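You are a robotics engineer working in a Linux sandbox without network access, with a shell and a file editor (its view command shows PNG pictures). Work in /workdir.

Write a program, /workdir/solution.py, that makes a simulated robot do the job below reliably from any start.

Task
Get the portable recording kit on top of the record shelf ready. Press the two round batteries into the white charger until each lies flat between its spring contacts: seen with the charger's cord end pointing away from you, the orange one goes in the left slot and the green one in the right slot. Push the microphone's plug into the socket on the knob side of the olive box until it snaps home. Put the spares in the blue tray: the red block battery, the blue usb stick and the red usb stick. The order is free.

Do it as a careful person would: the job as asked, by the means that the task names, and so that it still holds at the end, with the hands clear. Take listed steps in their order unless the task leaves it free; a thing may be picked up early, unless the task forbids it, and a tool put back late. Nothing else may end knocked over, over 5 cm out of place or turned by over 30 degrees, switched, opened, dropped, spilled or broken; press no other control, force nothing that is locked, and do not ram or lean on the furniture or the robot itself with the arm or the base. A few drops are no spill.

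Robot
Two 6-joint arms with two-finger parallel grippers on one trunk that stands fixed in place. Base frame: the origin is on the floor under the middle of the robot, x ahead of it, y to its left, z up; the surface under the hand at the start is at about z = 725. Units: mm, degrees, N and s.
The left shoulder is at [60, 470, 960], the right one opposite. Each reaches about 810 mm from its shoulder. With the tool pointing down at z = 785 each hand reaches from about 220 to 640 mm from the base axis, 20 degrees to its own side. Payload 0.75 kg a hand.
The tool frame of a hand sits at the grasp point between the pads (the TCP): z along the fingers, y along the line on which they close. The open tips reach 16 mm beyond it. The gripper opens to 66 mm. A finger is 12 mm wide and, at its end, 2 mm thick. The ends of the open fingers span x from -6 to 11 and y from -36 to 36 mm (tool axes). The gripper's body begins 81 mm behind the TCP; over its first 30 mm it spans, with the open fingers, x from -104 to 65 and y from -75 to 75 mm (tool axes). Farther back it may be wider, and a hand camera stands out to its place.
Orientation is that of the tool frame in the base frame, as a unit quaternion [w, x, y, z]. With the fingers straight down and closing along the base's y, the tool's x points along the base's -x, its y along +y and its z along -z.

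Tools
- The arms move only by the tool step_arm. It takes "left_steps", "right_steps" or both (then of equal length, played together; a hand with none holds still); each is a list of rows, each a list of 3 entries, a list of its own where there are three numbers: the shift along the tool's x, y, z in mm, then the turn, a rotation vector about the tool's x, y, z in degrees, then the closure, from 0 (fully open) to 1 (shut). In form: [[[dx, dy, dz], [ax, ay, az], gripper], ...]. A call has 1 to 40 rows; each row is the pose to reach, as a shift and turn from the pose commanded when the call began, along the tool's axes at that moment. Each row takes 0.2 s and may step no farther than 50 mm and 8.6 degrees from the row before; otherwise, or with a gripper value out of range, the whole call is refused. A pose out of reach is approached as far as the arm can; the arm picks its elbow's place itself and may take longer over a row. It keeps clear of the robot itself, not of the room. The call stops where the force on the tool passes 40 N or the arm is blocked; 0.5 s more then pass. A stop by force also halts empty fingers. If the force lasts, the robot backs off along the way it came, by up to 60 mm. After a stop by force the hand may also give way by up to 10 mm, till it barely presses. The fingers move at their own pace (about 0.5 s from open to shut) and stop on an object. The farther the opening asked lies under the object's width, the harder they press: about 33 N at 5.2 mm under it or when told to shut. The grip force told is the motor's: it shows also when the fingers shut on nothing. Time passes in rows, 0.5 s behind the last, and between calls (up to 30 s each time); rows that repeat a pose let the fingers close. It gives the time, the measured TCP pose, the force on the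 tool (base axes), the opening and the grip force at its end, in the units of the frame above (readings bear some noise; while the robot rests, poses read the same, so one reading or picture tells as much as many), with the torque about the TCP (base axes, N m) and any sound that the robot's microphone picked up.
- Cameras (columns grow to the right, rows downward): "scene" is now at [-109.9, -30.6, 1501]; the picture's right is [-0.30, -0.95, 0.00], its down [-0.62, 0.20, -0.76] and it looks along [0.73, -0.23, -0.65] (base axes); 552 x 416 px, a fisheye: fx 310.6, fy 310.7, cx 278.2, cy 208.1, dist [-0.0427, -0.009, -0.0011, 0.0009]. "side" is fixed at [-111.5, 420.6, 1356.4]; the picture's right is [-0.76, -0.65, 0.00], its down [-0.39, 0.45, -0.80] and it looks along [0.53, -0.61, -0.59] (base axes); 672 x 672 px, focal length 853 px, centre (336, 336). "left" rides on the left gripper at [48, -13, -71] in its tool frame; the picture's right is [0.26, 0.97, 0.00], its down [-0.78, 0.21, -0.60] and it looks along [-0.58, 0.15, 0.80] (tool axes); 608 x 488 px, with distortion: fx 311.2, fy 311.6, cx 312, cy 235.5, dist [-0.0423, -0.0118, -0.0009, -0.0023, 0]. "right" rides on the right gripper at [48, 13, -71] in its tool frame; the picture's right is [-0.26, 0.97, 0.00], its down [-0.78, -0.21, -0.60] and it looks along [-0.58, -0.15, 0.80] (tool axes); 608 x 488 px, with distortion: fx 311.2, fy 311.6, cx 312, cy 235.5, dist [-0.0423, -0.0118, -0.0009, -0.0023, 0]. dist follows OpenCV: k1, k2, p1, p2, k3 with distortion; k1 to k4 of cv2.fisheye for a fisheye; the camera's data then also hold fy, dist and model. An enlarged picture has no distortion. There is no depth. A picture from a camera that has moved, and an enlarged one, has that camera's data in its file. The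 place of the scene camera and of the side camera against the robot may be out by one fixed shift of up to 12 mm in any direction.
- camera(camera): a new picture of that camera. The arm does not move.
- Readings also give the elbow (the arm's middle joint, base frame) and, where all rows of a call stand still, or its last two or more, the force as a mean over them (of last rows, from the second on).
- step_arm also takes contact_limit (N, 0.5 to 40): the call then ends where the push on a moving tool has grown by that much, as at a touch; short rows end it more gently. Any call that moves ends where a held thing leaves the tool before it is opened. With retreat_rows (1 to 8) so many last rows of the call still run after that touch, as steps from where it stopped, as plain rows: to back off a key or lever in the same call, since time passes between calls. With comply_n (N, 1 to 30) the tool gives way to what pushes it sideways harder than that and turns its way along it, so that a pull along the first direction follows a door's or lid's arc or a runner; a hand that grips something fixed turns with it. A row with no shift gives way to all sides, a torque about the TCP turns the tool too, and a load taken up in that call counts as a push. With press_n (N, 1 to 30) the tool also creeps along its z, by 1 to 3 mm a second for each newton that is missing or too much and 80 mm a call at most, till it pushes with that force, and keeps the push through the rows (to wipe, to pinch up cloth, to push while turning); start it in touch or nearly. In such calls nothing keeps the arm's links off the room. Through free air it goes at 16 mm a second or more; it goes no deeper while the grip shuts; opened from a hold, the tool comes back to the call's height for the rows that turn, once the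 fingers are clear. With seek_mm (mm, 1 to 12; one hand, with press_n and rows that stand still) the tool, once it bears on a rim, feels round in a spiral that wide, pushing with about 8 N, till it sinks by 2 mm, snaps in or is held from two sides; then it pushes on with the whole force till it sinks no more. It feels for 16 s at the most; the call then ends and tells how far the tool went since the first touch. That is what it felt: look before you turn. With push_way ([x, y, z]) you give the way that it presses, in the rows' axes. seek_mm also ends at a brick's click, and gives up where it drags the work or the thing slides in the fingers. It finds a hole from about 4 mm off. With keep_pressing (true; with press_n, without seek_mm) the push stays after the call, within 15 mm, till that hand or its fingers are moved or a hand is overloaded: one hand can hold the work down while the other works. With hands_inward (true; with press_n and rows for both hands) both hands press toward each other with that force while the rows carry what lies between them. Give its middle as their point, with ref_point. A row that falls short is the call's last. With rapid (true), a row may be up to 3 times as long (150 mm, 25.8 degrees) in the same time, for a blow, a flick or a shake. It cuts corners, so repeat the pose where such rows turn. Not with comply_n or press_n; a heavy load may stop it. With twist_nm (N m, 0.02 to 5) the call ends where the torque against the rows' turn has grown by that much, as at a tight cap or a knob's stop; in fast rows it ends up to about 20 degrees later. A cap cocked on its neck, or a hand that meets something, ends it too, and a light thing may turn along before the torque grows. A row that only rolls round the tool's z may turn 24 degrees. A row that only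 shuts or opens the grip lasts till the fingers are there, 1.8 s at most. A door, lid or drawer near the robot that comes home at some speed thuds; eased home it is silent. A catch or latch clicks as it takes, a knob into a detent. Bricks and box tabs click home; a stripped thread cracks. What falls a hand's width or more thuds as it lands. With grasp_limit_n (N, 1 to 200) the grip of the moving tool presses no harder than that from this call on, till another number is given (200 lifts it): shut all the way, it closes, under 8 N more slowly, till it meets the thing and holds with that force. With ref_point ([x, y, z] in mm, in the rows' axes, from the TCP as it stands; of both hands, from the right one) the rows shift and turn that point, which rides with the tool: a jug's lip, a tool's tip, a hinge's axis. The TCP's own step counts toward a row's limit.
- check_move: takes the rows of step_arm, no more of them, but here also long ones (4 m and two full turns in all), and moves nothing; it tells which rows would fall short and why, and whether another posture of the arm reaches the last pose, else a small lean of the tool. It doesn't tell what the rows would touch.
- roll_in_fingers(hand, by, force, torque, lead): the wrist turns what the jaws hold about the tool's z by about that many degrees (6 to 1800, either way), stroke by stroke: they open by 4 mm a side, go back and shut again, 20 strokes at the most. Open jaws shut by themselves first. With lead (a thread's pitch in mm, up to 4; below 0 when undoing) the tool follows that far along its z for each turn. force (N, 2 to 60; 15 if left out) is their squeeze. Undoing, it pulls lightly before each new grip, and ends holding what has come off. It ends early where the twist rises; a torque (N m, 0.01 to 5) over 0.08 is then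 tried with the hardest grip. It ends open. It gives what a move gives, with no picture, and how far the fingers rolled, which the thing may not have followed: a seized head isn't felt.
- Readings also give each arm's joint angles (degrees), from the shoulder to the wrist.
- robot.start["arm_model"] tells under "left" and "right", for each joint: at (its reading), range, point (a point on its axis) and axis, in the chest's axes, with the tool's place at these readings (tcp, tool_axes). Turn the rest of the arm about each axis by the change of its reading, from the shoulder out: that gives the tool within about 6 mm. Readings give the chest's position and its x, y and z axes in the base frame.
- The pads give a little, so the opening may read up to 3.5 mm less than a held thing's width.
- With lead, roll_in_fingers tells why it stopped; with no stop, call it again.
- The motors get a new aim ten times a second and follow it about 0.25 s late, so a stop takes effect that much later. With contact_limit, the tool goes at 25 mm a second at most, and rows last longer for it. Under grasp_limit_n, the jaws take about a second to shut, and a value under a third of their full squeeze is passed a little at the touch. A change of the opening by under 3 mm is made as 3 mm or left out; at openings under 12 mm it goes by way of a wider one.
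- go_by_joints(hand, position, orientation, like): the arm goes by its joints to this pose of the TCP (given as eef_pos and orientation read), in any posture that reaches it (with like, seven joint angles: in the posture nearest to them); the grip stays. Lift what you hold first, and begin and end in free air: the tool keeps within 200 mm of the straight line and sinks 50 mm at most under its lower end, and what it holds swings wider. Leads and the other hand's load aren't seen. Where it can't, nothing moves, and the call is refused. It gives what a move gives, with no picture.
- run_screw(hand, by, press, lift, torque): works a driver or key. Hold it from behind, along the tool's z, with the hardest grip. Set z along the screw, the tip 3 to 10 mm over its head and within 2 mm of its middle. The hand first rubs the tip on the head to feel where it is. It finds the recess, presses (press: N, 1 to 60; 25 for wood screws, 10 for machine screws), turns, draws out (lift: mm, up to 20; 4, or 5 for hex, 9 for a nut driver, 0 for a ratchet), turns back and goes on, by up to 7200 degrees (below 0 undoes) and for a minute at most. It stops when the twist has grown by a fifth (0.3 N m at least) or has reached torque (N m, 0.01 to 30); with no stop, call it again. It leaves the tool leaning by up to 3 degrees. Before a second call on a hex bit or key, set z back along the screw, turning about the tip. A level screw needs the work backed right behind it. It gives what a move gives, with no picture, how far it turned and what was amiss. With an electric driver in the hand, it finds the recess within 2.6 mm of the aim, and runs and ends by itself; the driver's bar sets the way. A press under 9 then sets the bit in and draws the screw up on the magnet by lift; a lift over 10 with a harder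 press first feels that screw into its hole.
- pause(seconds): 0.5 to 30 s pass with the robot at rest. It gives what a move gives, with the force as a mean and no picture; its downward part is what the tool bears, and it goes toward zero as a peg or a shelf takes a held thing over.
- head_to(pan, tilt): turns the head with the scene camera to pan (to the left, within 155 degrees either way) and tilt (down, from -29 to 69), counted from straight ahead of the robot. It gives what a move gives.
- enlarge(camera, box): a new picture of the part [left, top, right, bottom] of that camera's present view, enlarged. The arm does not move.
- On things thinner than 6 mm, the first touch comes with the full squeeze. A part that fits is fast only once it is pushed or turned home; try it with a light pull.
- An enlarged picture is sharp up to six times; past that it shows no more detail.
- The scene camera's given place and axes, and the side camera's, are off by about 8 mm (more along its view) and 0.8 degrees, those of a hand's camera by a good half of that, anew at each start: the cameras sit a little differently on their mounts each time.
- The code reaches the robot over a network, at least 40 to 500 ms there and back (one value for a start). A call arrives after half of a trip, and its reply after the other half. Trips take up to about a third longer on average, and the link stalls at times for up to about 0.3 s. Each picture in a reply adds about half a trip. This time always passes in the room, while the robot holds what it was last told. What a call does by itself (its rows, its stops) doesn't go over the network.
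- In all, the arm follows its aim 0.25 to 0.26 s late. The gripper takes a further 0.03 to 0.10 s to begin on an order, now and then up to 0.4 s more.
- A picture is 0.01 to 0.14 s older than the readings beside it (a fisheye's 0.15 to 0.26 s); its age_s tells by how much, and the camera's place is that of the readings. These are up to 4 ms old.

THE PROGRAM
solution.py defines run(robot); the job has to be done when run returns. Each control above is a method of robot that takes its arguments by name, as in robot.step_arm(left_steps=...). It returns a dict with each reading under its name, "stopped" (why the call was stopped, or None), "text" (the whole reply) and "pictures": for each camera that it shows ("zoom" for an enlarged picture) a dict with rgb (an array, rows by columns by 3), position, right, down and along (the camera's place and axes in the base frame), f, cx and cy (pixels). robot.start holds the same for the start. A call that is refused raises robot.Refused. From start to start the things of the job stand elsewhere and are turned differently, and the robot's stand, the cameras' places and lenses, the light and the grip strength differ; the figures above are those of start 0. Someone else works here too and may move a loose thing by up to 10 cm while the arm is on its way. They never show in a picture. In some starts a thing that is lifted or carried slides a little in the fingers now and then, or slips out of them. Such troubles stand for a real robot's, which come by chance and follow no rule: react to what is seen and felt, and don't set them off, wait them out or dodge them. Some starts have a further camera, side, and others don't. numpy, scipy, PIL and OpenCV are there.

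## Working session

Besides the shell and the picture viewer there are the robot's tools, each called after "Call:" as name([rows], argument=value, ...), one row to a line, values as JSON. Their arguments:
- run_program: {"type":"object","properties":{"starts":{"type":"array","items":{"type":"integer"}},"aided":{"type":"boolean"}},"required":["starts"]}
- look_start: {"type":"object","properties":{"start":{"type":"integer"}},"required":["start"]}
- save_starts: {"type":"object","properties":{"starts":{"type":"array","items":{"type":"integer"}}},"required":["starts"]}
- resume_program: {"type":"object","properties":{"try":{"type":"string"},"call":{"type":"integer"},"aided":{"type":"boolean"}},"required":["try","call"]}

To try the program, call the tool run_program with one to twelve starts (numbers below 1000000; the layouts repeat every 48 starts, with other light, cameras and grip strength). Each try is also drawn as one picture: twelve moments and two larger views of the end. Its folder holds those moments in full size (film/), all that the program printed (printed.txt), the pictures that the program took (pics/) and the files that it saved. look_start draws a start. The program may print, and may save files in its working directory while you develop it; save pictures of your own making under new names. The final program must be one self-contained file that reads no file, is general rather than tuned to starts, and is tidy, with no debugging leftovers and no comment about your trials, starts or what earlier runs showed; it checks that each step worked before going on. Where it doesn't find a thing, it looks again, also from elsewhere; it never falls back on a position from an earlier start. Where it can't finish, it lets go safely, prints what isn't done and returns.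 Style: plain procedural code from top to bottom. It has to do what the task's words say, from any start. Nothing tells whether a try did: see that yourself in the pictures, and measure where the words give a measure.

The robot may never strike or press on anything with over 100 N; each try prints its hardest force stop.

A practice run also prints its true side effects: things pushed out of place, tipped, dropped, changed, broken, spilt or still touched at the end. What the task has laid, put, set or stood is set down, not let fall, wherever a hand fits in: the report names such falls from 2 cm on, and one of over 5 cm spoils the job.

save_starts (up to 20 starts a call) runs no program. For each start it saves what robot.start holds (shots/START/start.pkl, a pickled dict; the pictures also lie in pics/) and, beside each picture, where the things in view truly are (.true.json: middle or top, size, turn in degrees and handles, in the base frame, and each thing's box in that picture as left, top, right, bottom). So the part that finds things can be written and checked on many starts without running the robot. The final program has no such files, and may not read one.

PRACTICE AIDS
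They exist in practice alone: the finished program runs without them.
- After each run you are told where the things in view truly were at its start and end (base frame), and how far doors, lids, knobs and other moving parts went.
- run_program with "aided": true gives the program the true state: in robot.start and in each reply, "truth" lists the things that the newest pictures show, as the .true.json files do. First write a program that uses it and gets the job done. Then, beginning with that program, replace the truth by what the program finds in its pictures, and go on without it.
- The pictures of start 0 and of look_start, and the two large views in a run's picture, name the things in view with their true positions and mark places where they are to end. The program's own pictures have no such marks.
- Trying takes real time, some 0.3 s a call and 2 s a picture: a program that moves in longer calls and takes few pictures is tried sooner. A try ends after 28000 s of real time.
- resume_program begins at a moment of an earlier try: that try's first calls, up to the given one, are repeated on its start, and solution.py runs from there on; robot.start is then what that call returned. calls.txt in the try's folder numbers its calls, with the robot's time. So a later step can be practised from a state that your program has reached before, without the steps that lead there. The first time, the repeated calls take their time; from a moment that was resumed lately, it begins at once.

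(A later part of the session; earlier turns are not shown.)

```bash
cd /workdir && sed -n 1,520p dev/kit.py
```

```text
"""Gets the recording kit ready: batteries into the charger, plug into the socket, spares into the tray.

The arms' readings are some degrees off, so the program first calibrates each arm and its camera on the
wood grain of the shelf. Things are then found by colour and fitted with their shapes, and every grasp,
placement and push is aimed from a close look and checked afterwards. Units: mm, degrees, N.
"""
from itertools import islice, product

import cv2
import numpy as np
from scipy.spatial.transform import Rotation

UP = np.array([0.0, 0.0, 1.0])
JOINTS = [0, 1, 3, 4, 5, 6]                    # the readings' third joint is a dummy


class Failed(Exception):
    """A step that did not work."""


class Stopped(Failed):
    """A move that was ended by what the arm met."""


# ---------------------------------------------------------------- geometry

def turn(vector):
    """Rotation matrix of a rotation vector in degrees."""
    return cv2.Rodrigues(np.radians(np.asarray(vector, float)))[0]


def turn_of(matrix):
    return Rotation.from_matrix(matrix).as_rotvec(degrees=True)


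def spin(yaw):
    return turn([0, 0, yaw])


def heading(vector):
    return np.degrees(np.arctan2(vector[1], vector[0]))


def wrap(angle, period=360):
    return (angle + period / 2) % period - period / 2


def unit(vector):
    return vector / np.linalg.norm(vector, axis=-1, keepdims=True)


def orthonormal(matrix):
    u, _, v = np.linalg.svd(matrix)
    return u @ v


def fingers_down(yaw, lean=0.0, roll=0.0):
    """Tool orientation whose camera looks towards `yaw`; `lean` swings the fingertips that way."""
    return spin(yaw) @ turn([roll, 0, 0]) @ turn([0, -lean, 0]) @ np.diag([-1.0, 1.0, -1.0])


# ---------------------------------------------------------------- arms

# Friction holds a joint still while its command stays within a band: the band's usual middle and its width.
BAND_MIDDLE = np.array([0.0, -1.3, -0.45, 0.0, 0.05, 0.0])
BAND_WIDTH = np.array([0.28, 2.0, 0.9, 0.4, 0.4, 0.4])
GIVE = np.array([0.45, 0.38, 0.3, 0.38, 0.38, 0.38])         # degrees by which a joint gives under one N m
STRETCHED = 58                                               # elbow angle under which the arm counts as stretched
JOINT_LIMITS = np.array([[-150, -60, 28, -110, 14, -166], [150, 69, 160, 110, 120, 166]])


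def make_arm(robot, name):
    """The state of one arm. Its joint vectors are kept as read; adding `offset` gives the true ones."""
    start = robot.start
    model = start["arm_model"][name]
    chest, origin = np.array(start["chest axes"]).T, np.array(start["chest position"])
    arm = dict(robot=robot, name=name, side=1 if name == "left" else -1, grip=0.0, band=BAND_MIDDLE.copy(),
               rest=np.array(model["at"])[JOINTS], offset=np.zeros(6), load=None, parked=False, sounds="",
               points=np.array(model["point"])[JOINTS] @ chest.T + origin,
               axes=unit(np.array(model["axis"])[JOINTS] @ chest.T),
               tcp=chest @ model["tcp"] + origin, tool=orthonormal(chest @ np.array(model["tool_axes"]).T))
    place, axes = given_pose(start["pictures"][name])
    arm["given_mount"] = arm["mount"] = (arm["tool"].T @ (place - arm["tcp"]), arm["tool"].T @ axes)
    arm["command"], arm["adrift"] = arm["rest"].copy(), True
    take_readings(arm, start)
    return arm


def forward(arm, q):
    """TCP position, tool orientation and their Jacobian (per degree) at joint angles q."""
    rotation, shift, axes, points = np.eye(3), np.zeros(3), [], []
    for axis, point, angle in zip(arm["axes"], arm["points"], q - arm["rest"]):
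        axes.append(rotation @ axis)
        points.append(rotation @ point + shift)
        step = turn(axis * angle)
        shift = shift + rotation @ (point - step @ point)
        rotation = rotation @ step
    position = rotation @ arm["tcp"] + shift
    axes = np.array(axes)
    return position, rotation @ arm["tool"], np.r_[np.radians(np.cross(axes, position - points).T), axes.T]


def inverse(arm, position, rotation, q):
    """Joint angles near q that give the pose, or None."""
    weight = np.array([1, 1, 1, 3, 3, 3])
    for _ in range(30):
        now, facing, jacobian = forward(arm, q)
        error = np.r_[position - now, turn_of(rotation @ facing.T)] * weight
        if np.abs(error).max() < 0.01:
            return q
        jacobian = jacobian * weight[:, None]
        step = np.linalg.solve(jacobian.T @ jacobian + 0.002 * np.eye(6), jacobian.T @ error)
        q = q + step * min(1.0, 20 / np.abs(step).max())
    return None


def to_wrist(arm, position, rotation):
    """The line from the shoulder to the wrist of a tool pose."""
    return position - rotation[:, 2] * np.linalg.norm(arm["tcp"] - arm["points"][4]) - arm["points"][1]


def posture(arm, position, rotation, margin=0.0):
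    """Joint angles, as read, that truly bring the tool to a pose with the elbow up; None if out of reach."""
    wrist = to_wrist(arm, position, rotation)
    if np.linalg.norm(wrist) > 602:
        return None
    bearing = -arm["side"] * heading(wrist)
    roll = wrap(-arm["side"] * (heading(wrist) - heading(np.cross(rotation[:, 1], UP))))
    q = inverse(arm, position, rotation, np.array([bearing, 35, 70, 0, 70, roll]))
    if q is None:
        return None
    q = q - arm["offset"]
    q[5] = wrap(q[5])
    return q if np.all(q > JOINT_LIMITS[0] + margin) and np.all(q < JOINT_LIMITS[1] - margin) else None


def tool_pose(arm, q=None):
    """Where the tool truly is."""
    return forward(arm, (arm["q"] if q is None else q) + arm["offset"])[:2]


def take_readings(arm, reply):
    name = arm["name"]
    q = np.array(reply[name + "_joint angles"])[JOINTS]
    position, _, jacobian = forward(arm, q)
    # The position is read more finely than the joints are.
    fine = jacobian[:3].T @ np.linalg.solve(jacobian[:3] @ jacobian[:3].T + 10 * np.eye(3),
                                            reply[name + "_eef_pos"] - position)
    arm.update(q=q + fine, gap=reply[name + "_finger_gap"], sounds=arm["sounds"] + str(reply.get("heard") or ""))


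def send(arm, commands):
    """Runs the arm through commanded joint vectors; a step too long for one row is split."""
    origin, frame, _ = forward(arm, arm["command"])
    rows, last = [], arm["command"]
    for command in commands:
        (p0, r0, _), (p1, r1, _) = forward(arm, last), forward(arm, command)
        parts = int(max(np.linalg.norm(p1 - p0) / 46, np.linalg.norm(turn_of(r0.T @ r1)) / 8)) + 1
        rows += [last + (command - last) * part / parts for part in range(1, parts + 1)]
        last = command
    for first in range(0, len(rows), 40):
        steps = []
        for command in rows[first:first + 40]:
            position, rotation, _ = forward(arm, command)
            steps.append([(frame.T @ (position - origin)).tolist(), turn_of(frame.T @ rotation).tolist(), arm["grip"]])
        reply = arm["robot"].step_arm(**{arm["name"] + "_steps": steps})
        take_readings(arm, reply)
        arm["command"], origin, frame = command, position, rotation
        if reply["stopped"]:
            arm["command"], arm["band"], arm["adrift"] = arm["q"].copy(), BAND_MIDDLE.copy(), True
            break
    return reply


def anchor(arm, command):
    """Gives the arm an absolute command, so that the relative ones start from a known pose."""
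    position, rotation, _ = forward(arm, command)
    x, y, z, w = Rotation.from_matrix(rotation).as_quat()
    reply = arm["robot"].go_by_joints(hand=arm["name"], position=position.tolist(), orientation=[w, x, y, z],
                                      like=np.insert(command, 2, 0).tolist())
    take_readings(arm, reply)
    arm["command"], arm["adrift"] = command, False
    if reply["stopped"]:
        arm["command"], arm["adrift"] = arm["q"].copy(), True
    if reply["stopped"] or np.abs(command - arm["q"] - BAND_MIDDLE).max() > 3.5:
        raise Failed("the arm is blocked")


def drive(arm, commands):
    """Runs the arm through commands to their end.

    In a stretched arm the joints' friction alone can read as a force that stops the rows. The rest of the way is
    then gone by the joints, one short step at a time.
    """
    stopped = send(arm, commands + commands[-1:] * 2)["stopped"]
    if stopped:
        if "force" not in stopped or arm["q"][2] > STRETCHED:
            raise Stopped("the arm was " + stopped)
        for command in commands[np.abs(np.array(commands) - arm["q"] - BAND_MIDDLE).sum(1).argmin():]:
            anchor(arm, command)


def learn_bands(arm, way):
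    """A joint that has just moved sits at the edge of its friction band; any other one lies within it."""
    lead = arm["command"] - arm["q"]
    band = np.where(way != 0, lead - way * BAND_WIDTH / 2,
                    np.clip(arm["band"], lead - BAND_WIDTH / 2, lead + BAND_WIDTH / 2))
    arm["band"] = np.clip(band, BAND_MIDDLE - 1.2, BAND_MIDDLE + 1.2)


def follow(arm, path, learn=True):
    """Takes the joints along a path, commanding each ahead by what its friction holds back."""
    command, reached, way, commands = arm["command"].copy(), arm["q"].copy(), np.zeros(6), []
    for q in path:
        moves = np.abs(q - reached) > 0.05
        way[moves] = np.sign(q - reached)[moves]
        reached[moves] = q[moves]
        command = np.where(moves, q + arm["band"] + way * BAND_WIDTH / 2, command)
        commands.append(command)
    drive(arm, commands)
    if learn:
        learn_bands(arm, way)


def point_jacobian(arm, point):
    """How a point of the tool frame moves with each joint, in mm per degree."""
    _, rotation, jacobian = forward(arm, arm["q"] + arm["offset"])
    return jacobian[:3] + np.radians(np.cross(jacobian[3:].T, rotation @ point).T)


def nudge(arm, shift, point, learn=True):
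    """Shifts a point of the tool by a few millimetres. The command doesn't turn: small turns come in jerks."""
    at_point = point_jacobian(arm, point)
    origin, frame, jacobian = forward(arm, arm["command"])
    per_mm = np.linalg.inv(jacobian)[:, :3]
    slack = np.clip(arm["command"] - arm["q"] - arm["band"], -BAND_WIDTH / 2, BAND_WIDTH / 2)
    step, before = np.zeros(3), arm["q"].copy()
    for _ in range(150):
        pull = slack + per_mm @ step
        miss = shift - at_point @ (pull - np.clip(pull, -BAND_WIDTH / 2, BAND_WIDTH / 2))
        if np.linalg.norm(miss) < 0.1:
            break
        step = step + 0.4 * miss
    command = inverse(arm, origin + step, frame, arm["command"])
    if command is None:
        raise Failed("a small move is out of reach")
    drive(arm, [command])
    if learn:
        moved = arm["q"] - before
        learn_bands(arm, np.sign(moved) * (np.abs(moved) > 0.15))


def relax(arm):
    """Takes the push off whatever the hand touches."""
    arm["band"] = BAND_MIDDLE.copy()
    send(arm, [arm["q"] + BAND_MIDDLE] * 3)


def bear(arm, point, force):
    """Pushes for a moment with a point of the tool. Each joint takes its share, so that the push goes straight."""
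    lead = GIVE * np.degrees(point_jacobian(arm, point).T @ force) / 1000
    send(arm, [arm["command"] + lead * share for share in (0.35, 0.7, 1, 1, 1)])
    relax(arm)


def gentle(count):
    """Shares of a way, from 0 to 1 in so many steps, that start and end gently."""
    shares = np.linspace(0, 1, count + 1)
    return shares - 0.3 * np.sin(2 * np.pi * shares) / (2 * np.pi)


def straight_path(arm, q, position, rotation, pace):
    """Joint path of a straight move that starts and ends gently; None if it leaves the arm's reach."""
    start, facing = tool_pose(arm, q)
    twist = turn_of(rotation @ facing.T)
    count = int(max(np.linalg.norm(position - start) / pace, np.linalg.norm(twist) / 6) * 1.3) + 1
    path = []
    for s in gentle(count)[1:]:
        q = inverse(arm, start + (position - start) * s, turn(twist * s) @ facing, q + arm["offset"])
        if q is None or q[2] < 19:
            return None
        q = q - arm["offset"]
        path.append(q)
    return path


def move(arm, position, rotation, pace, learn=True):
    path = straight_path(arm, arm["q"], position, rotation, pace)
    if path is None:
        raise Failed("a straight move is out of reach")
    follow(arm, path, learn)


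def swing(arm, goal, floor):
    """Goes by the joints to a posture; on the way the TCP is kept above the height `floor`."""
    if goal is None:
        raise Failed("a pose is out of reach")
    if arm["adrift"]:
        anchor(arm, arm["q"] + arm["band"])
    start = arm["q"]
    (p0, _), (p1, _) = tool_pose(arm), tool_pose(arm, goal)
    count = int(max(np.linalg.norm(p1 - p0) / 24, np.abs(goal - start).max() / 5.5)) + 2
    path = []
    for share in gentle(count)[1:]:
        q = start + (goal - start) * share
        position, _, jacobian = forward(arm, q + arm["offset"])
        lift = max(0.0, min(floor, p0[2], p1[2]) - position[2]) / jacobian[2, 1]
        path.append(q + lift * np.array([0, 1, 0, 0, -1, 0]))
    follow(arm, path)


def set_gap(arm, gap):
    """Opens or shuts the fingers to a gap, with the arm at rest."""
    grip = float(np.clip(1 - gap / 66, 0, 1))
    if grip != arm["grip"]:
        arm["grip"] = grip
        send(arm, [arm["command"]] * 2)


# ---------------------------------------------------------------- cameras

def given_pose(picture):
    return np.array(picture["position"], float), orthonormal(np.c_[picture["right"], picture["down"], picture["along"]])


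def to_pixels(view, points):
    """Pixels (column, row) at which a view shows points of the base frame."""
    local = (points - view["place"]) @ view["axes"]
    depth = np.maximum(local[..., 2], 1e-3)
    x, y = local[..., 0] / depth, local[..., 1] / depth
    k1, k2, p1, p2, k3 = view["lens"]
    r2 = np.minimum(x * x + y * y, 2.2)
    k = 1 + r2 * (k1 + r2 * (k2 + r2 * k3))
    x, y = x * k + 2 * p1 * x * y + p2 * (r2 + 2 * x * x), y * k + p1 * (r2 + 2 * y * y) + 2 * p2 * x * y
    return np.stack([x, y], -1) * view["focal"] + view["centre"]


def sample(image, pixels):
    pixels = np.clip(pixels, -5, 5000).astype(np.float32)
    return cv2.remap(image, pixels[..., 0], pixels[..., 1], cv2.INTER_LINEAR)


def place_view(view):
    """Sets a view's true camera pose from its joint angles and its arm's calibration."""
    arm = view["arm"]
    view["tcp"], view["tool"] = tool_pose(arm, view["q"])
    view["place"], view["axes"] = view["tcp"] + view["tool"] @ arm["mount"][0], view["tool"] @ arm["mount"][1]


def make_view(arm, picture):
    view = dict(arm=arm, rgb=picture["rgb"], gap=arm["gap"], lens=picture.get("dist", np.zeros(5)),
                focal=np.array([picture["f"], picture.get("fy", picture["f"])]),
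                centre=np.array([picture["cx"], picture["cy"]]) - 0.5, wood=arm.get("wood"))
    place, axes = given_pose(picture)
    tool = axes @ arm["given_mount"][1].T
    q = inverse(arm, place - tool @ arm["given_mount"][0], tool, arm["q"])
    view["q"] = arm["q"] if q is None else q
    place_view(view)
    return view


def look(arm):
    view = make_view(arm, arm["robot"].camera(camera=arm["name"])["pictures"][arm["name"]])
    arm["view"] = view
    return view


def look_closer(arm, point, span):
    """An enlarged view round a point, `span` pixels of the plain picture wide."""
    plain = dict(arm["view"], q=arm["q"])
    place_view(plain)
    half = np.array([span / 2, span * 0.4])
    middle = np.clip(to_pixels(plain, point), half, plain["rgb"].shape[1::-1] - half)
    box = [int(value) for value in np.r_[middle - half, middle + half]]
    return make_view(arm, arm["robot"].enlarge(camera=arm["name"], box=box)["pictures"]["zoom"])


# ---------------------------------------------------------------- calibration on the wood grain

MAP_CORNER = np.array([200.0, -540.0])         # the grain is compared on a 1 mm grid that starts here
MAP_SIZE = (500, 1080)
SHELF = 725.0                                  # rough height of the shelf; the calibration refines it
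WOOD = (0.28, 0.48, 160.0)                     # rough tones of its wood
# Survey poses of the left arm, mirrored for the right one: x, y, z, yaw, lean, roll.
SURVEY = [(300, 130, 1000, 0, -22, 0), (340, 200, 880, 45, -15, -10), (390, 120, 850, 85, 0, 12),
          (360, 80, 900, 30, -22, 12), (370, 150, 840, -10, 8, -14), (380, 130, 960, -45, -20, 0),
          (390, 190, 840, -90, -15, 12), (430, 130, 860, -135, 5, -10), (440, 150, 900, -175, -10, 10),
          (400, 200, 900, -100, 15, -8), (360, 230, 960, -20, -25, 0)]


def tones(view):
    """Log colour ratios (red to green, green to blue) and brightness of a view."""
    red, green, blue = cv2.split(cv2.GaussianBlur(view["rgb"].astype(np.float32), (0, 0), 0.8) + 6)
    return np.log(red / green), np.log(green / blue), np.maximum(np.maximum(red, green), blue)


def wood_tones(view):
    """The usual tones of the wood in a view."""
    warm, yellow, light = tones(view)
    wood = (np.abs(warm - 0.33) < 0.22) & (np.abs(yellow - 0.58) < 0.32) & (light > 70)
    return np.float32([np.median(tone[wood]) for tone in (warm, yellow, light)] if wood.sum() > 2000 else WOOD)


def chroma(view):
    """A view's tones, measured against those of the wood."""
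    (warm, yellow, light), wood = tones(view), view["wood"]
    return warm - wood[0], yellow - wood[1], light / wood[2]


def bare_wood(view):
    """Mask of the pixels that show nothing but the shelf."""
    warm, yellow, light = chroma(view)
    level = cv2.GaussianBlur(np.log(light), (0, 0), 0.7)
    edge = np.hypot(cv2.Sobel(level, cv2.CV_32F, 1, 0), cv2.Sobel(level, cv2.CV_32F, 0, 1)) / 8
    mask = (np.abs(warm) < 0.12) & (np.abs(yellow) < 0.25) & (light > 0.4) & (edge < 0.035)
    mask = cv2.morphologyEx(mask.astype(np.uint8), cv2.MORPH_OPEN, np.ones((9, 9), np.uint8))
    return cv2.erode(mask, np.ones((5, 5), np.uint8), borderType=cv2.BORDER_CONSTANT, borderValue=0)


def grain_map(view, height):
    """The grain that a view shows, laid on the map's grid and evened in contrast, and where it is valid."""
    grid = np.stack(np.broadcast_arrays(MAP_CORNER[0] + np.arange(MAP_SIZE[0])[None, :],
                                        MAP_CORNER[1] + np.arange(MAP_SIZE[1])[:, None], height), -1)
    pixels = to_pixels(view, grid)
    distance, above = np.linalg.norm(grid - view["place"], axis=-1), view["place"][2] - height
    valid = ((sample(bare_wood(view).astype(np.float32), pixels) > 0.99) & (distance ** 2 / above < 650)
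             & ((grid - view["place"]) @ view["axes"][:, 2] > 0.55 * distance)).astype(np.float32)
    level = np.log(view["rgb"][..., :2].sum(-1, dtype=np.float32) + 5)
    level = sample(cv2.GaussianBlur(level, (0, 0), float(np.clip(130 / above, 0.3, 2))), pixels)

    def blur(image, across, along):
        return (cv2.GaussianBlur(image * valid, (0, 0), across, sigmaY=along)
                / (cv2.GaussianBlur(valid, (0, 0), across, sigmaY=along) + 1e-6))

    grain = blur(level, 1.2, 1.2) - blur(level, 4, 4)
    grain = grain - 0.6 * blur(grain, 0.3, 8)          # long streaks say little about a shift along them
    return (grain / np.sqrt(blur(grain * grain, 5, 5) + 1e-6) * valid).astype(np.float16), valid > 0


def match_grain(first, second, reach):
    """Pairs of map points (x, y, x, y) at which two grain maps show the same patch."""
    half, pairs = 16, []
    first, second = np.float32(first), np.float32(second)
    cover = cv2.blur(first[1], (2 * half + 1,) * 2) * cv2.dilate(cv2.blur(second[1], (2 * half + 1,) * 2),
                                                                 np.ones((reach, reach), np.uint8))
    rim = half + reach
    for row, column in np.argwhere(cover[rim:-rim:20, rim:-rim:20] > 0.6) * 20 + rim:
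        patch = first[0][row - half:row + half + 1, column - half:column + half + 1]
        field = second[0][row - rim:row + rim + 1, column - rim:column + rim + 1]
        score = cv2.matchTemplate(field, patch, cv2.TM_CCORR) / (patch * patch).sum()
        j, i = np.unravel_index(score.argmax(), score.shape)
        if 0 < i < 2 * reach and 0 < j < 2 * reach and score[j, i] > 0.3:
            shift = [i - reach + peak_offset(*score[j, i - 1:i + 2]), j - reach + peak_offset(*score[j - 1:j + 2, i])]
            pairs.append([column, row, column + shift[0], row + shift[1]])
    if len(pairs) >= 10:
        pairs = np.array(pairs) + np.tile(MAP_CORNER, 2)
        _, agree = cv2.findHomography(pairs[:, :2], pairs[:, 2:], cv2.RANSAC, 1.2)
        if agree is not None and agree.sum() >= max(10, 0.25 * len(pairs)):
            return pairs[agree.ravel() > 0]
    return np.zeros((0, 4))


def peak_offset(before, top, after):
    return 0.5 * (before - after) / np.minimum(before - 2 * top + after, -1e-9)


def ground_points(place, axes, rays, height):
    """Where rays of a camera meet the shelf, and the derivatives by its shift, its turn and the height."""
    rays = rays @ axes.T
    reach = rays * ((height - place[2]) / rays[:, 2])[:, None]
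    slope = rays[:, :2, None] / rays[:, 2, None, None]
    by_shift = np.eye(3)[None, :2] - slope * UP
    by_turn = np.radians(np.cross(reach[:, None, :], by_shift))
    return (place + reach)[:, :2], np.concatenate([by_shift, by_turn], 2), slope


def adjust(arms, views, links, height):
    """Fits the joint offsets, the camera mounts and the shelf's height to the matched grain.

    Unknowns: 12 for each arm, the height, and a small error of its own for each view.
    """
    spread = np.r_[np.tile([0.8, 0.6, 0.6, 2.5, 2.5, 2.5, 5, 5, 5, 0.4, 0.4, 0.4], 2), 10,
                   np.tile([0.3, 0.3, 0.3, 0.05, 0.05, 0.05], len(views))]
    x = np.zeros(len(spread))
    for k, arm in enumerate(arms):
        x[12 * k:12 * k + 12] = np.r_[arm["offset"], arm["mount"][0] - arm["given_mount"][0],
                                      turn_of(arm["mount"][1] @ arm["given_mount"][1].T)]
    x[24] = height - SHELF
    for tolerance in (20, 8, 3, 1, 0.6, 0.6, 0.6):
        height, cameras = SHELF + x[24], []
        for n, view in enumerate(views):
            first, own = 12 * (view["arm"] is arms[1]), slice(25 + 6 * n, 31 + 6 * n)
            jacobian = forward(view["arm"], view["q"] + view["arm"]["offset"])[2]
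            chain = np.zeros((6, len(x)))
            chain[:, first:first + 6] = jacobian
            chain[:3, first:first + 6] += np.radians(np.cross(jacobian[3:].T, view["place"] - view["tcp"]).T)
            chain[:3, first + 6:first + 9] = chain[3:, first + 9:first + 12] = view["tool"]
            chain[:, own] = np.eye(6)
            cameras.append((view["place"] + x[own][:3], turn(x[own][3:]) @ view["axes"], chain))
        normal, gradient, misses = np.diag(spread ** -2.0), x / spread ** 2, []
        for i, j, rays_i, rays_j in links:
            a, by_a, slope_a = ground_points(*cameras[i][:2], rays_i, height)
            b, by_b, slope_b = ground_points(*cameras[j][:2], rays_j, height)
            miss = a - b
            local = np.concatenate([by_a, -by_b, slope_a - slope_b], 2)
            # Misses count as angles; else they would shrink with the cameras' height.
            above = cameras[i][0][2] + cameras[j][0][2] - 2 * height
            local[:, :, [2, 8, 12]] -= miss[:, :, None] / above * [1, 1, -2]
            weight = 4 / (1 + (miss * miss).sum(1) / tolerance ** 2)
            chain = np.r_[cameras[i][2], cameras[j][2], np.eye(len(x))[24:25]]
            normal += chain.T @ np.einsum("n,nki,nkj->ij", weight, local, local) @ chain
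            gradient += chain.T @ np.einsum("n,nki,nk->i", weight, local, miss)
            misses.append(np.linalg.norm(miss, axis=1))
        x -= np.linalg.solve(normal, gradient)
        for arm, part in zip(arms, x[:24].reshape(2, 12)):
            arm["offset"] = part[:6].copy()
            arm["mount"] = (arm["given_mount"][0] + part[6:9], turn(part[9:]) @ arm["given_mount"][1])
        for view in views:
            place_view(view)
    return SHELF + x[24], np.median(np.concatenate(misses))
```

```bash
cd /workdir && sed -n 520,1000p dev/kit.py
```

```text
    return SHELF + x[24], np.median(np.concatenate(misses))


def link_views(views, height, reach):
    """For pairs of views: their numbers, and the rays along which each sees the same patches of grain."""
    maps, links = [grain_map(view, height) for view in views], []
    for j, second in enumerate(views):
        for i, first in enumerate(views[:j]):
            if (reach > 20 and j - i > 3) or (maps[i][1] & maps[j][1]).sum() < 5000:
                continue
            pairs = match_grain(maps[i], maps[j], reach)
            if len(pairs):
                points = np.insert(pairs, [2, 4], height, axis=1)
                links.append((i, j, (points[:, :3] - first["place"]) @ first["axes"],
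                              (points[:, 3:] - second["place"]) @ second["axes"]))
    return links


def calibrate(arms, views):
    """Calibrates both arms from their views of the shelf and returns the shelf's height."""
    height = SHELF
    for reach in (36, 12, 4):
        links = link_views(views, height, reach)
        if len(links) < len(views) / 2:
            raise Failed("too little of the shelf's grain was matched to calibrate the arms")
        height, miss = adjust(arms, views, links, height)
        print(f"calibration: {len(links)} pairs of views agree within {miss:.2f} mm")
    return height


def park(arm):
    swing(arm, posture(arm, np.array([300.0, 380 * arm["side"], 980]), fingers_down(-20 * arm["side"], -10)), 900)
    arm["parked"] = True


def survey(arms, shift):
    """Both arms look the shelf over from many sides."""
    views = []
    park(arms[1])
    for arm in arms:
        side = arm["side"]
        for x, y, z, yaw, lean, roll in SURVEY:
            position = (np.array([x, y, z]) + shift) * [1, side, 1]
            swing(arm, posture(arm, position, fingers_down(yaw * side, lean, roll * side)), 900)
            view = look(arm)
            views.append(dict(view, wood=wood_tones(view)))
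        arm["wood"] = np.median([view["wood"] for view in views if view["arm"] is arm], axis=0)
        park(arm)
    return views


# ---------------------------------------------------------------- shapes

def slab(x0, x1, y0, y1, z0, z1):
    return np.array([[x, y, z] for x in (x0, x1) for y in (y0, y1) for z in (z0, z1)], float)


def rounded(length, width, radius, *heights):
    """Corner points of an upright prism whose outline is a rectangle with round corners."""
    angles = np.radians((np.arange(4)[:, None] * 90 + [1, 30, 60, 89]).ravel())
    way = np.c_[np.cos(angles), np.sin(angles)]
    rim = np.sign(way) * [length / 2 - radius, width / 2 - radius] + radius * way
    return np.concatenate([np.insert(rim, 2, height, axis=1) for height in heights])


def rod(x0, x1, radius, sides=16):
    angles = 2 * np.pi * np.arange(sides) / sides
    return np.array([[x, radius * np.sin(angle), radius * np.cos(angle)] for x in (x0, x1) for angle in angles])


def finger(gap, side):
    """Corner points of a finger's tapered end and of its root, in the tool frame."""
    tip, waist = slab(-0.5, 9.5, 0, 2, 16, 16), slab(-19, 17.5, 5.5, 21.5, -34, -34)
    root = np.r_[waist, slab(-23, 25, 6.5, 25, -41, -41), slab(-23, 31, 7.5, 28, -66, -50)]
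    return [(points + [0, gap / 2, 0]) * [1, side, 1] for points in (np.r_[tip, waist], root)]


def model(name, size, seed, parts):
    """A kind of thing: its size, how to spot it (cue, height, least width) and its convex parts (cue, points)."""
    return dict(name=name, size=np.array(size, float), seed=seed, parts=parts)


def round_battery(colour):
    return [model(colour + " battery", (50, 14, 14), (colour, 0, 5),
                  [(colour, ("sleeve", -24.8, 12.5, 7.1)), ("grey", ("sleeve", 12.5, 23, 7.1))])]


def plain_box(name, colour, sizes):
    return [model(name, (x, y, z), (colour, z / 2 - 1, 5), [(colour, rounded(x, y, 2, -z / 2, z / 2))])
            for x, y, z in sizes]


def charger_tops():
    """The charger's upper faces. Its x points to the cord end."""
    faces = [(33.5, 54.5, -35.3, 35.3, 14.5), (-55.3, -20, -35.3, 35.3, 11.5), (-20, 33.5, -10.2, 10.2, 7.5),
             (-20, 33.5, 26.8, 35.4, 7.5), (-20, 33.5, -35.4, -26.8, 7.5)]
    display = slab(-46.2, -31.2, -26, 26, 11.5, 11.5)
    return [("lighter", slab(*face, face[-1])) for face in faces] + [("darker", display)]


# Each thing's own frame has x along its length and z up; a thing that can lie in several ways has several models.
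MODELS = {
    "orange battery": round_battery("orange"),
    "green battery": round_battery("green"),
    "blue usb stick": plain_box("blue usb stick", "royal", [(41.5, 17.5, 8), (41.5, 8, 17.5)]),
    "red usb stick": plain_box("red usb stick", "red", [(41.5, 17.5, 8), (41.5, 8, 17.5)]),
    "block battery": plain_box("block battery", "red", [(26, 17.5, 45), (45, 26, 17.5), (45, 17.5, 26)]),
    "tray": [model("tray", (130, 85, 14), ("blue", 4, 30), [("cool", rounded(129.5, 84.5, 6, -7, 7))])],
    "charger": [model("charger", (116, 76, 29), ("white", 10, 30), charger_tops())],
    "box": [model("box", (178, 124, 52), ("olive", 26, 50), [("olive", rounded(176, 122, 3, 26.5, 21))])],
    "plug": [model("plug", (36, 12, 12), ("black", 0, 7), [("grey", rod(-18, 17, 5.9)), ("grey", rod(20, 43.5, 2.8))])],
}
SOCKET_MODEL = model("socket", (2, 12, 12), None, [("darker", rod(0, 0, 3)), ("lighter", rod(0, 1.8, 5.9, 6))])

# A colour is where all of its margins are positive; warm, yellow and light are measured against the wood.
COLOURS = {
    "orange": lambda warm, yellow, light: (warm - 0.2, yellow - warm + 0.05),
    "red": lambda warm, yellow, light: (warm - 0.5 * yellow - 0.24, warm - yellow - 0.1),
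    "green": lambda warm, yellow, light: (-warm - 0.45, yellow + 0.3),
    "blue": lambda warm, yellow, light: (-warm - 0.6 * yellow - 0.56, -yellow - 0.4, light - 0.15),
    "royal": lambda warm, yellow, light: (0.6 * warm - yellow - 0.42, -warm - 0.22, light - 0.2),
    "cool": lambda warm, yellow, light: (-warm - 0.6 * yellow - 0.3,),
    "bare": lambda warm, yellow, light: (0.13 - np.abs(warm), 0.25 - np.abs(yellow), light - 0.35),
    "olive": lambda warm, yellow, light: (-warm - 0.14, warm + 0.5, yellow + 0.26, (light - 0.36) / 2),
    "grey": lambda warm, yellow, light: (-warm - 0.6 * yellow - 0.2, warm + 0.42, -yellow - 0.12),
    "white": lambda warm, yellow, light: (-yellow - 0.24, warm + 0.42, yellow + 0.58, light - 0.6),
    "black": lambda warm, yellow, light: (-warm - 0.6 * yellow - 0.2, warm + 0.42, -yellow - 0.12, 0.62 - light),
}


def cue_image(view, cue):
    """How well each pixel fits a cue: from -1 to 1 for a colour, else a measure of its brightness."""
    if cue not in view:
        if cue in COLOURS:
            view[cue] = np.clip(np.min(COLOURS[cue](*chroma(view)), axis=0) / 0.08, -1, 1).astype(np.float32)
        else:
            level = 5 * np.log(view["rgb"][..., 2].astype(np.float32) + 10)
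            view[cue] = cv2.GaussianBlur(level if cue == "lighter" else -level, (0, 0), 0.6)
    return view[cue]


def in_sight(view):
    """Mask of the pixels that the fingers leave free."""
    if "free" not in view:
        hidden = np.zeros(view["rgb"].shape[:2], np.uint8)
        for points in finger(view["gap"], 1) + finger(view["gap"], -1):
            local = (points @ view["tool"].T + view["tcp"] - view["place"]) @ view["axes"]
            local[:, 2] = np.maximum(local[:, 2], 3)
            pixels = to_pixels(view, rim_points(view, local @ view["axes"].T + view["place"], 2)[0])
            cv2.fillPoly(hidden, [np.clip(pixels, -9000, 9000).astype(np.int32)], 1)
        margin = 2 * int(view["focal"][0] / 100) + 1
        view["free"] = 1 - cv2.dilate(hidden, np.ones((margin, margin), np.uint8)).astype(np.float32)
    return view["free"]


def rim_points(view, points, spacing, ordered=False):
    """Evenly spaced points round the outline of a convex part, as a view sees it, and their directions."""
    local = (points - view["place"]) @ view["axes"]
    flat = (local[:, :2] / np.maximum(local[:, 2:], 1)).astype(np.float32)
    if not ordered:
        points = points[cv2.convexHull(flat, returnPoints=False).ravel()]
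    elif cv2.contourArea(flat, True) < 0:
        points = points[::-1]
    sides = np.roll(points, -1, axis=0) - points
    lengths = np.linalg.norm(sides, axis=1) + 1e-9
    ends = np.cumsum(lengths)
    marks = np.arange(spacing / 2, ends[-1], spacing)
    side = np.searchsorted(ends, marks)
    way = sides[side] / lengths[side, None]
    return points[side] + way * (marks - ends[side] + lengths[side])[:, None], way


def part_outline(view, thing, shape, spacing):
    """Outline of one part of a thing. A sleeve shows only its side that faces the camera, and no ends."""
    if isinstance(shape, tuple):
        _, x0, x1, radius = shape
        _, y, z = (view["place"] - thing["position"]) @ thing["rotation"]
        angles = np.arctan2(z, y) + np.linspace(-1, 1, 9) * np.arccos(min(radius / np.hypot(y, z), 1))
        arc = radius * np.c_[np.cos(angles), np.sin(angles)]
        shape = np.r_[np.insert(arc, 0, x0, axis=1), np.insert(arc[::-1], 0, x1, axis=1)]
        return rim_points(view, shape @ thing["rotation"].T + thing["position"], spacing, ordered=True)
    return rim_points(view, shape @ thing["rotation"].T + thing["position"], spacing)


# ---------------------------------------------------------------- finding things

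def edges_near(views, thing, reach):
    """Looks across a thing's outline for its edges, within `reach` mm.

    For each outline point in sight: the point, its outward normal, how far out the edge lies, and its strength.
    """
    found = [np.zeros((0, 9))]
    for view, (cue, shape) in product(views, thing["parts"]):
        points, way = part_outline(view, thing, shape, np.clip(thing["size"].max() / 40, 1, 3))
        pixels = to_pixels(view, points)
        normals = unit(np.cross(way, points - view["place"]))
        outward = to_pixels(view, points + normals) - pixels
        ahead = unit(points - view["place"]) @ view["axes"][:, 2] > 0.58
        seen = ahead & (sample(in_sight(view), pixels[None])[0] > 0.99)
        if thing["name"] == "tray":                    # only its rim shows well; its outer walls lie in shadow
            seen &= points[:, 2] > thing["position"][2] + 5
        if seen.sum() < 3:
            continue
        points, normals, pixels, outward = points[seen], normals[seen], pixels[seen], outward[seen]
        step = max(reach / 10, 0.5 / np.median(np.linalg.norm(outward, axis=1)))
        count = max(int(reach / step), 2)
        track = pixels[:, None] + outward[:, None] * (np.arange(-count - 4, count + 5) * step)[:, None]
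        profile, free = sample(cue_image(view, cue), track), sample(in_sight(view), track) > 0.99
        kernel = np.array([[1, 2, 3, 3, 0, -3, -3, -2, -1]], np.float32) / 18
        strength = cv2.filter2D(profile, -1, kernel) * cv2.erode(free.astype(np.uint8), np.ones((1, 9), np.uint8))
        strength = strength[:, 3:-3]
        nearness = 1 - 0.4 * np.linspace(-1, 1, 2 * count + 3) ** 2
        best = (np.minimum(strength, 1 + 0.1 * strength) * nearness)[:, 1:-1].argmax(1) + 1
        around = np.take_along_axis(strength, best[:, None] + [-1, 0, 1], 1)
        offsets = (best - count - 1 + np.clip(peak_offset(*around.T), -1, 1)) * step
        found.append(np.c_[points, normals, offsets, np.clip(around[:, 1] * 2, 0, 1), np.full(len(points), step)])
    return np.concatenate(found)


# How freely a fit may shift and turn a thing: hardly at all, as it rests level, on another thing, or tilted.
STEADY = (0.15, 0.15, 0.01, 0.01, 0.01, 0.15)
LEVEL = (30, 30, 0.01, 0.01, 0.01, 40)
LOOSE = (30, 30, 6, 1, 10, 40)
ASKEW = (10, 10, 10, 0.01, 20, 20)


def fit(views, thing, reaches=(5, 2.5, 1.5), freedom=LEVEL, frame=np.eye(3)):
    """The thing, shifted and turned until its outline lies on the edges in the views, with the fit's score."""
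    thing, spread, total = dict(thing), np.array(freedom, float), np.zeros(6)
    for reach in reaches:
        edges = edges_near(views, thing, reach)
        points, normals, offsets, strength, step = edges[:, :3], edges[:, 3:6], *edges[:, 6:].T
        rows = np.c_[normals @ frame, np.radians(np.cross(points - thing["position"], normals)) @ frame]
        change = np.zeros(6)
        for tolerance in (reach, reach / 2, reach / 4, reach / 5):
            weight = strength ** 2 / (1 + ((offsets - rows @ change) / np.maximum(tolerance, step)) ** 2) ** 2
            weight = weight / (1 + 4 * step) ** 2
            change = np.linalg.solve(rows.T * weight @ rows + np.diag(spread ** -2),
                                     rows.T @ (weight * offsets) - total / spread ** 2)
        total += change
        thing["position"] = thing["position"] + frame @ change[:3]
        thing["rotation"] = turn(frame @ change[3:]) @ thing["rotation"]
    agree = (np.abs(offsets - rows @ change) < 0.7 + step) & (strength > 0.3)
    thing["score"] = agree.sum() / (len(agree) + 10)
    # How far the place could still be off, given the edges that were found.
    known = rows[agree].T @ rows[agree] + np.diag(spread ** -2)
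    thing["doubt"] = np.sqrt(np.trace(np.linalg.inv(known)[:3, :3]))
    return thing


def top_view(views, cue, height):
    """Mask, on a 2 mm grid at a height, of the places that most views show in a colour."""
    grid = np.stack(np.broadcast_arrays(MAP_CORNER[0] + np.arange(0, MAP_SIZE[0], 2)[None, :],
                                        MAP_CORNER[1] + np.arange(0, MAP_SIZE[1], 2)[:, None], height), -1)
    votes = np.zeros(grid.shape[:2])
    for view in views:
        rays = unit(grid - view["place"])
        pixels = to_pixels(view, grid)
        weight = (rays @ view["axes"][:, 2] > 0.58) * np.maximum(-rays[..., 2] - 0.4, 0) ** 2
        shown = sample(cue_image(view, cue), pixels)
        if cue in ("orange", "green"):                 # white lettering covers half of a round battery's width
            shown = cv2.morphologyEx(shown, cv2.MORPH_CLOSE, np.ones((5, 5), np.uint8))
        votes += weight * sample(in_sight(view), pixels) * shown
    return (votes > 0).astype(np.uint8)


def spot(views, kind, shelf):
    """Rough poses at which the views may show a thing of some kind."""
    cue, height, width = kind["seed"]
    length, breadth, tall = kind["size"]
    mask = top_view(views, cue, shelf + tall / 2 + height)
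    if cue != "black":                                 # closing would join the plug to its cord
        mask = cv2.morphologyEx(mask, cv2.MORPH_CLOSE, np.ones((3 if width < 10 else 9,) * 2, np.uint8))
    disc = cv2.getStructuringElement(cv2.MORPH_ELLIPSE, (width // 4 * 2 + 1,) * 2)
    mask, poses = cv2.morphologyEx(mask, cv2.MORPH_OPEN, disc), []
    for contour in cv2.findContours(mask, cv2.RETR_EXTERNAL, cv2.CHAIN_APPROX_NONE)[0]:
        middle, sides, angle = cv2.minAreaRect(contour)
        sides = 2 * np.array(sides) + 2
        if 0.5 * length < sides.max() < 1.4 * length + tall and 0.4 * breadth < sides.min() < 1.4 * breadth + tall:
            angle += 90 * (sides[1] > sides[0])
            turns = (0, 45, 90, 135) if tall > length else (0, 180) if len(kind["parts"]) > 1 else (0,)
            position = np.r_[MAP_CORNER + 2 * np.array(middle), shelf + tall / 2]
            poses += [(position, spin(angle + more)) for more in turns]
    return poses


def locate(views, name, shelf, freedom=LEVEL):
    """All fits of a named thing in the views, the best one first."""
    fits = []
    for kind in MODELS[name]:
        for position, rotation in spot(views, kind, shelf):
            fits.append(fit(best_views(views, position), dict(kind, position=position, rotation=rotation),
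                            (12, 9, 6, 4, 2.5, 1.5), freedom, rotation))
    return sorted(fits, key=lambda thing: -thing["score"])


def plug_likeness(views, plug):
    """From 0 to 1: a plug that is fitted rightly has wood to both sides, and its pin shows as a thin bright streak."""
    def strip(view, image, along, across):
        points = np.stack(np.broadcast_arrays(along[:, None], across, 0), -1) @ plug["rotation"].T + plug["position"]
        return np.median(sample(image * in_sight(view), to_pixels(view, points)).max(1))

    pin, body, marks = np.arange(21, 40, 2), np.arange(-12, 13, 3), []
    for view in best_views(views, plug["position"]):
        level = view["rgb"][..., 2] * (cue_image(view, "grey") > 0)
        dull = max(strip(view, level, body, [0]), strip(view, level, pin, [-8, 8]))
        marks.append(np.log((strip(view, level, pin, np.linspace(-4, 4, 17)) + 10) / (dull + 10)))
        marks.append(min(strip(view, cue_image(view, "bare") > 0, body, [aside]) for aside in (-12, 12)))
    return np.clip(marks, 0, 1).mean()


def best_views(views, position):
    return sorted(views, key=lambda view: -sight(view, position))[:4]


def sight(view, position):
    """How good a view of a place is: near, from above and not hidden."""
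    ray = position - view["place"]
    around = to_pixels(view, position + slab(-25, 25, -25, 25, 0, 0))
    free = sample(in_sight(view), around[None]).mean() * (unit(ray) @ view["axes"][:, 2] > 0.65)
    return free ** 2 * unit(ray)[2] ** 2 / np.linalg.norm(ray)


# ---------------------------------------------------------------- planning

GRIP = np.array([5.0, 0.0, 13.0])               # middle of the pads' ends, in the tool frame
HOVER = 45                                      # the hand takes its last look from this far back
SPARES = ["red usb stick", "blue usb stick", "block battery"]
SLOTS = {"orange battery": 18.7, "green battery": -18.7}     # to the left, seen towards the cord end
GOALS = {"red usb stick": "tray", "orange battery": "charger", "green battery": "charger",
         "blue usb stick": "tray", "block battery": "tray", "plug": "box"}
TRAY_FLOOR = 4.0
CLUTTER_HEIGHT = 76
BATTERY_TILT = 8
PIN_LENGTH = 25
SOCKET = np.array([-65.0, -63.0, -3.5])         # in the box's frame, whose y points away from the knob side


def lattice(x0, x1, y0, y1, z0, z1, step=14):
    """Points that fill a box."""
    ticks = [np.linspace(low, high, int((high - low) / step) + 2) for low, high in ((x0, x1), (y0, y1), (z0, z1))]
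    return np.stack(np.meshgrid(*ticks), -1).reshape(-1, 3)


def hand_points(gap):
    """Points all over the gripper, in the tool frame, and the extra room that each should have."""
    back = np.array([0, 3, 6, 10, 15, 21, 28, 36, 44, 52, 62, 75])
    fingers = np.array([[x, side * (gap / 2 + y), 16 - b] for b in back for side in (1, -1)
                        for x in np.linspace(max(-0.5 - 0.37 * b, -23), 9.5 + 0.17 * b if b < 50 else 31, 3)
                        for y in (0, min(2 + 0.4 * b, 28))])
    body = np.r_[lattice(-22, 35, -77, 77, -100, -72), lattice(-112, -36, -27, 27, -140, -95),
                 lattice(22, 66, -27, 27, -93, -69), lattice(-42, 42, -42, 42, -230, -135, 40)]
    return np.r_[fingers, body], np.r_[(16 - fingers[:, 2]) / 20, np.full(len(body), 5.0)]


def extent(thing):
    """Half the size of the box that holds a thing with its ends, which aren't always told apart."""
    more = {"blue usb stick": (11, 0, 0), "red usb stick": (11, 0, 0), "plug": (25, 0, 0), "block battery": (2, 0, 3)}
    return thing["size"] / 2 + more.get(thing["name"], 0)


def obstacles(world, *left_out):
    """Boxes (middles, axes, half sizes) round the wall and the things on the shelf."""
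    boxes = [world["wall"]] + world["clutter"]
    for name, thing in world["things"].items():
        if name in left_out:
            continue
        if name == "tray":
            pieces = [((0, side * 41.5, 0), (65, 1.5, 7)) for side in (1, -1)]
            pieces += [((side * 64, 0, 0), (1.5, 42.5, 7)) for side in (1, -1)]
        elif name == "charger":
            pieces = [((0, 0, -4.5), (58, 38, 10)), ((44, 0, 0), (10.5, 36, 14.5)), ((-37.5, 0, 0), (18, 36, 11.5))]
        elif name == "box":
            pieces = [((0, 0, 0), (89, 62, 27)), ((-30, -71, -3), (10, 10, 10)), ((50, -71, 2), (10, 10, 10))]
        else:
            pieces = [((0, 0, 0), extent(thing))]
        boxes += [(thing["position"] + thing["rotation"] @ middle, thing["rotation"], half) for middle, half in pieces]
    return [np.array(column, float) for column in zip(*boxes)]


def within(thing, point):
    """A point in a thing's own frame."""
    return (point - thing["position"]) @ thing["rotation"]


def lies_over(thing, point):
    return np.all(np.abs(within(thing, point))[:2] < thing["size"][:2] / 2)


def gaps(points, boxes):
    """For each box, point and axis of the box: how far the point lies outside it."""
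    middles, axes, halves = boxes
    return np.abs((points - middles[:, None]) @ axes) - halves[:, None]


def room(position, rotation, gap, boxes):
    """The least distance between the hand in a pose and the boxes."""
    points, extra = hand_points(gap)
    return (gaps(points @ rotation.T + position, boxes).max(2) - extra).min()


def pose_cost(arm, position, rotation, gap, boxes):
    """How awkward it is to work in a pose and to come to it along the fingers; None if that can't be done."""
    q = posture(arm, position, rotation, 1)
    if q is None:
        return None
    back = position - HOVER * rotation[:, 2]
    free = min(room(point, rotation, gap, boxes) for point in (position, (position + back) / 2, back))
    if free < -1.5 or any(posture(arm, point, rotation) is None for point in (back, position + 25 * UP)):
        return None
    lean = np.degrees(np.arcsin(rotation[2, 0]))
    strain = (2 * max(0, q[1] - 64) + max(0, 50 - q[2]) / 2 + max(0, 30 - q[4]) / 4 + max(0, q[4] - 105) / 3
              + max(0, abs(q[5]) - 140) / 5)
    return strain + max(0, 6 - free) ** 2 + (lean + 8) ** 2 / 100


def in_hand(thing, position, rotation):
    """A thing in the frame of the tool that closes on it; the pads centre it and square it up."""
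    facing = rotation.T @ thing["rotation"]
    across = np.abs(facing[1]).argmax()
    axis = facing[:, across] * np.sign(facing[1, across])
    swivel = np.degrees(np.cross(axis, [0, 1, 0]))
    return dict(thing, position=(thing["position"] - position) @ rotation * [1, 0, 1], rotation=turn(swivel) @ facing,
                width=thing["size"][across], skew=np.linalg.norm(swivel))


def carried(load, position, rotation):
    """A held thing in the base frame."""
    return dict(load, position=position + rotation @ load["position"], rotation=rotation @ load["rotation"])


def holding(load, position, rotation):
    """The tool pose that brings a held thing to a pose."""
    tool = rotation @ load["rotation"].T
    return position - tool @ load["position"], tool


def grasps(world, thing, skews=(0,)):
    """Ways to take a thing, the best first.

    A skewed grasp reaches farther; the pads then turn the thing. A skew of 90 degrees takes it by its ends.
    """
    boxes, (length, _, tall), ways = obstacles(world, thing["name"]), thing["size"], []
    # How far under the thing's middle the fingertips go.
    depth = 3.5 if thing["name"] in SLOTS else 4.0 if thing["name"] == "plug" else min(tall / 2 - 1.5, 20 - tall / 2)
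    middle = thing["position"] - thing["rotation"][:, 0] * (5 if thing["name"] == "plug" else 0)
    turns = (0, 90, 180, 270) if tall > length else (0, 180)
    leans = (-20, -10, 0, 8, 15, 20, 25, 30, 35, 40, 45)
    for arm, quarter, skew, lean in product(world["arms"], turns, skews, leans):
        rotation = fingers_down(heading(thing["rotation"][:, 0]) + quarter + skew, lean)
        position = middle - rotation @ GRIP
        position[2] = middle[2] - depth - (slab(-0.5, 9.5, 0, 0, 16, 16) @ rotation[2]).min()
        load, options = in_hand(thing, position, rotation), []
        for play in (14, 8):
            gap = load["width"] + play + load["skew"] / 3
            cost = pose_cost(arm, position, rotation, gap, boxes)
            # Nothing else may get between the fingers as they close.
            if cost is not None and all(room(position, rotation, narrower, boxes) > -1.5
                                        for narrower in np.arange(load["width"] + 2, gap, 4)):
                options.append((cost + (14 - play) / 2 + min(skew ** 2 / 30, 55), gap))
        if options:
            cost, gap = min(options)
            # The plug is pushed home from behind, by fingers that lean a little; other grasps only serve to shift it.
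            final = thing["name"] != "plug" or quarter == 0 and 15 <= lean <= 25
            ways.append(dict(cost=cost, arm=arm, position=position, rotation=rotation, gap=gap, load=load, final=final))
    return sorted(ways, key=lambda way: way["cost"])


def slot_pose(world, name, flip=0, along=0.0, above=0.0, tilt=0.0):
    """A battery's pose in its slot, shifted towards the cord end and raised, with that end tilted down."""
    charger = world["things"]["charger"]
    return (charger["position"] + charger["rotation"] @ [6.8 + along, SLOTS[name], 10.5 + above],
            charger["rotation"] @ turn([0, tilt, 0]) @ spin(flip))


def in_tray(world, name):
    thing, tray = world["things"][name], world["things"]["tray"]
    reach = np.abs(tray["rotation"].T @ thing["rotation"]) @ thing["size"] / 2
    return np.all(np.abs(within(tray, thing["position"]))[:2] + reach[:2] < [64.5, 42])
```

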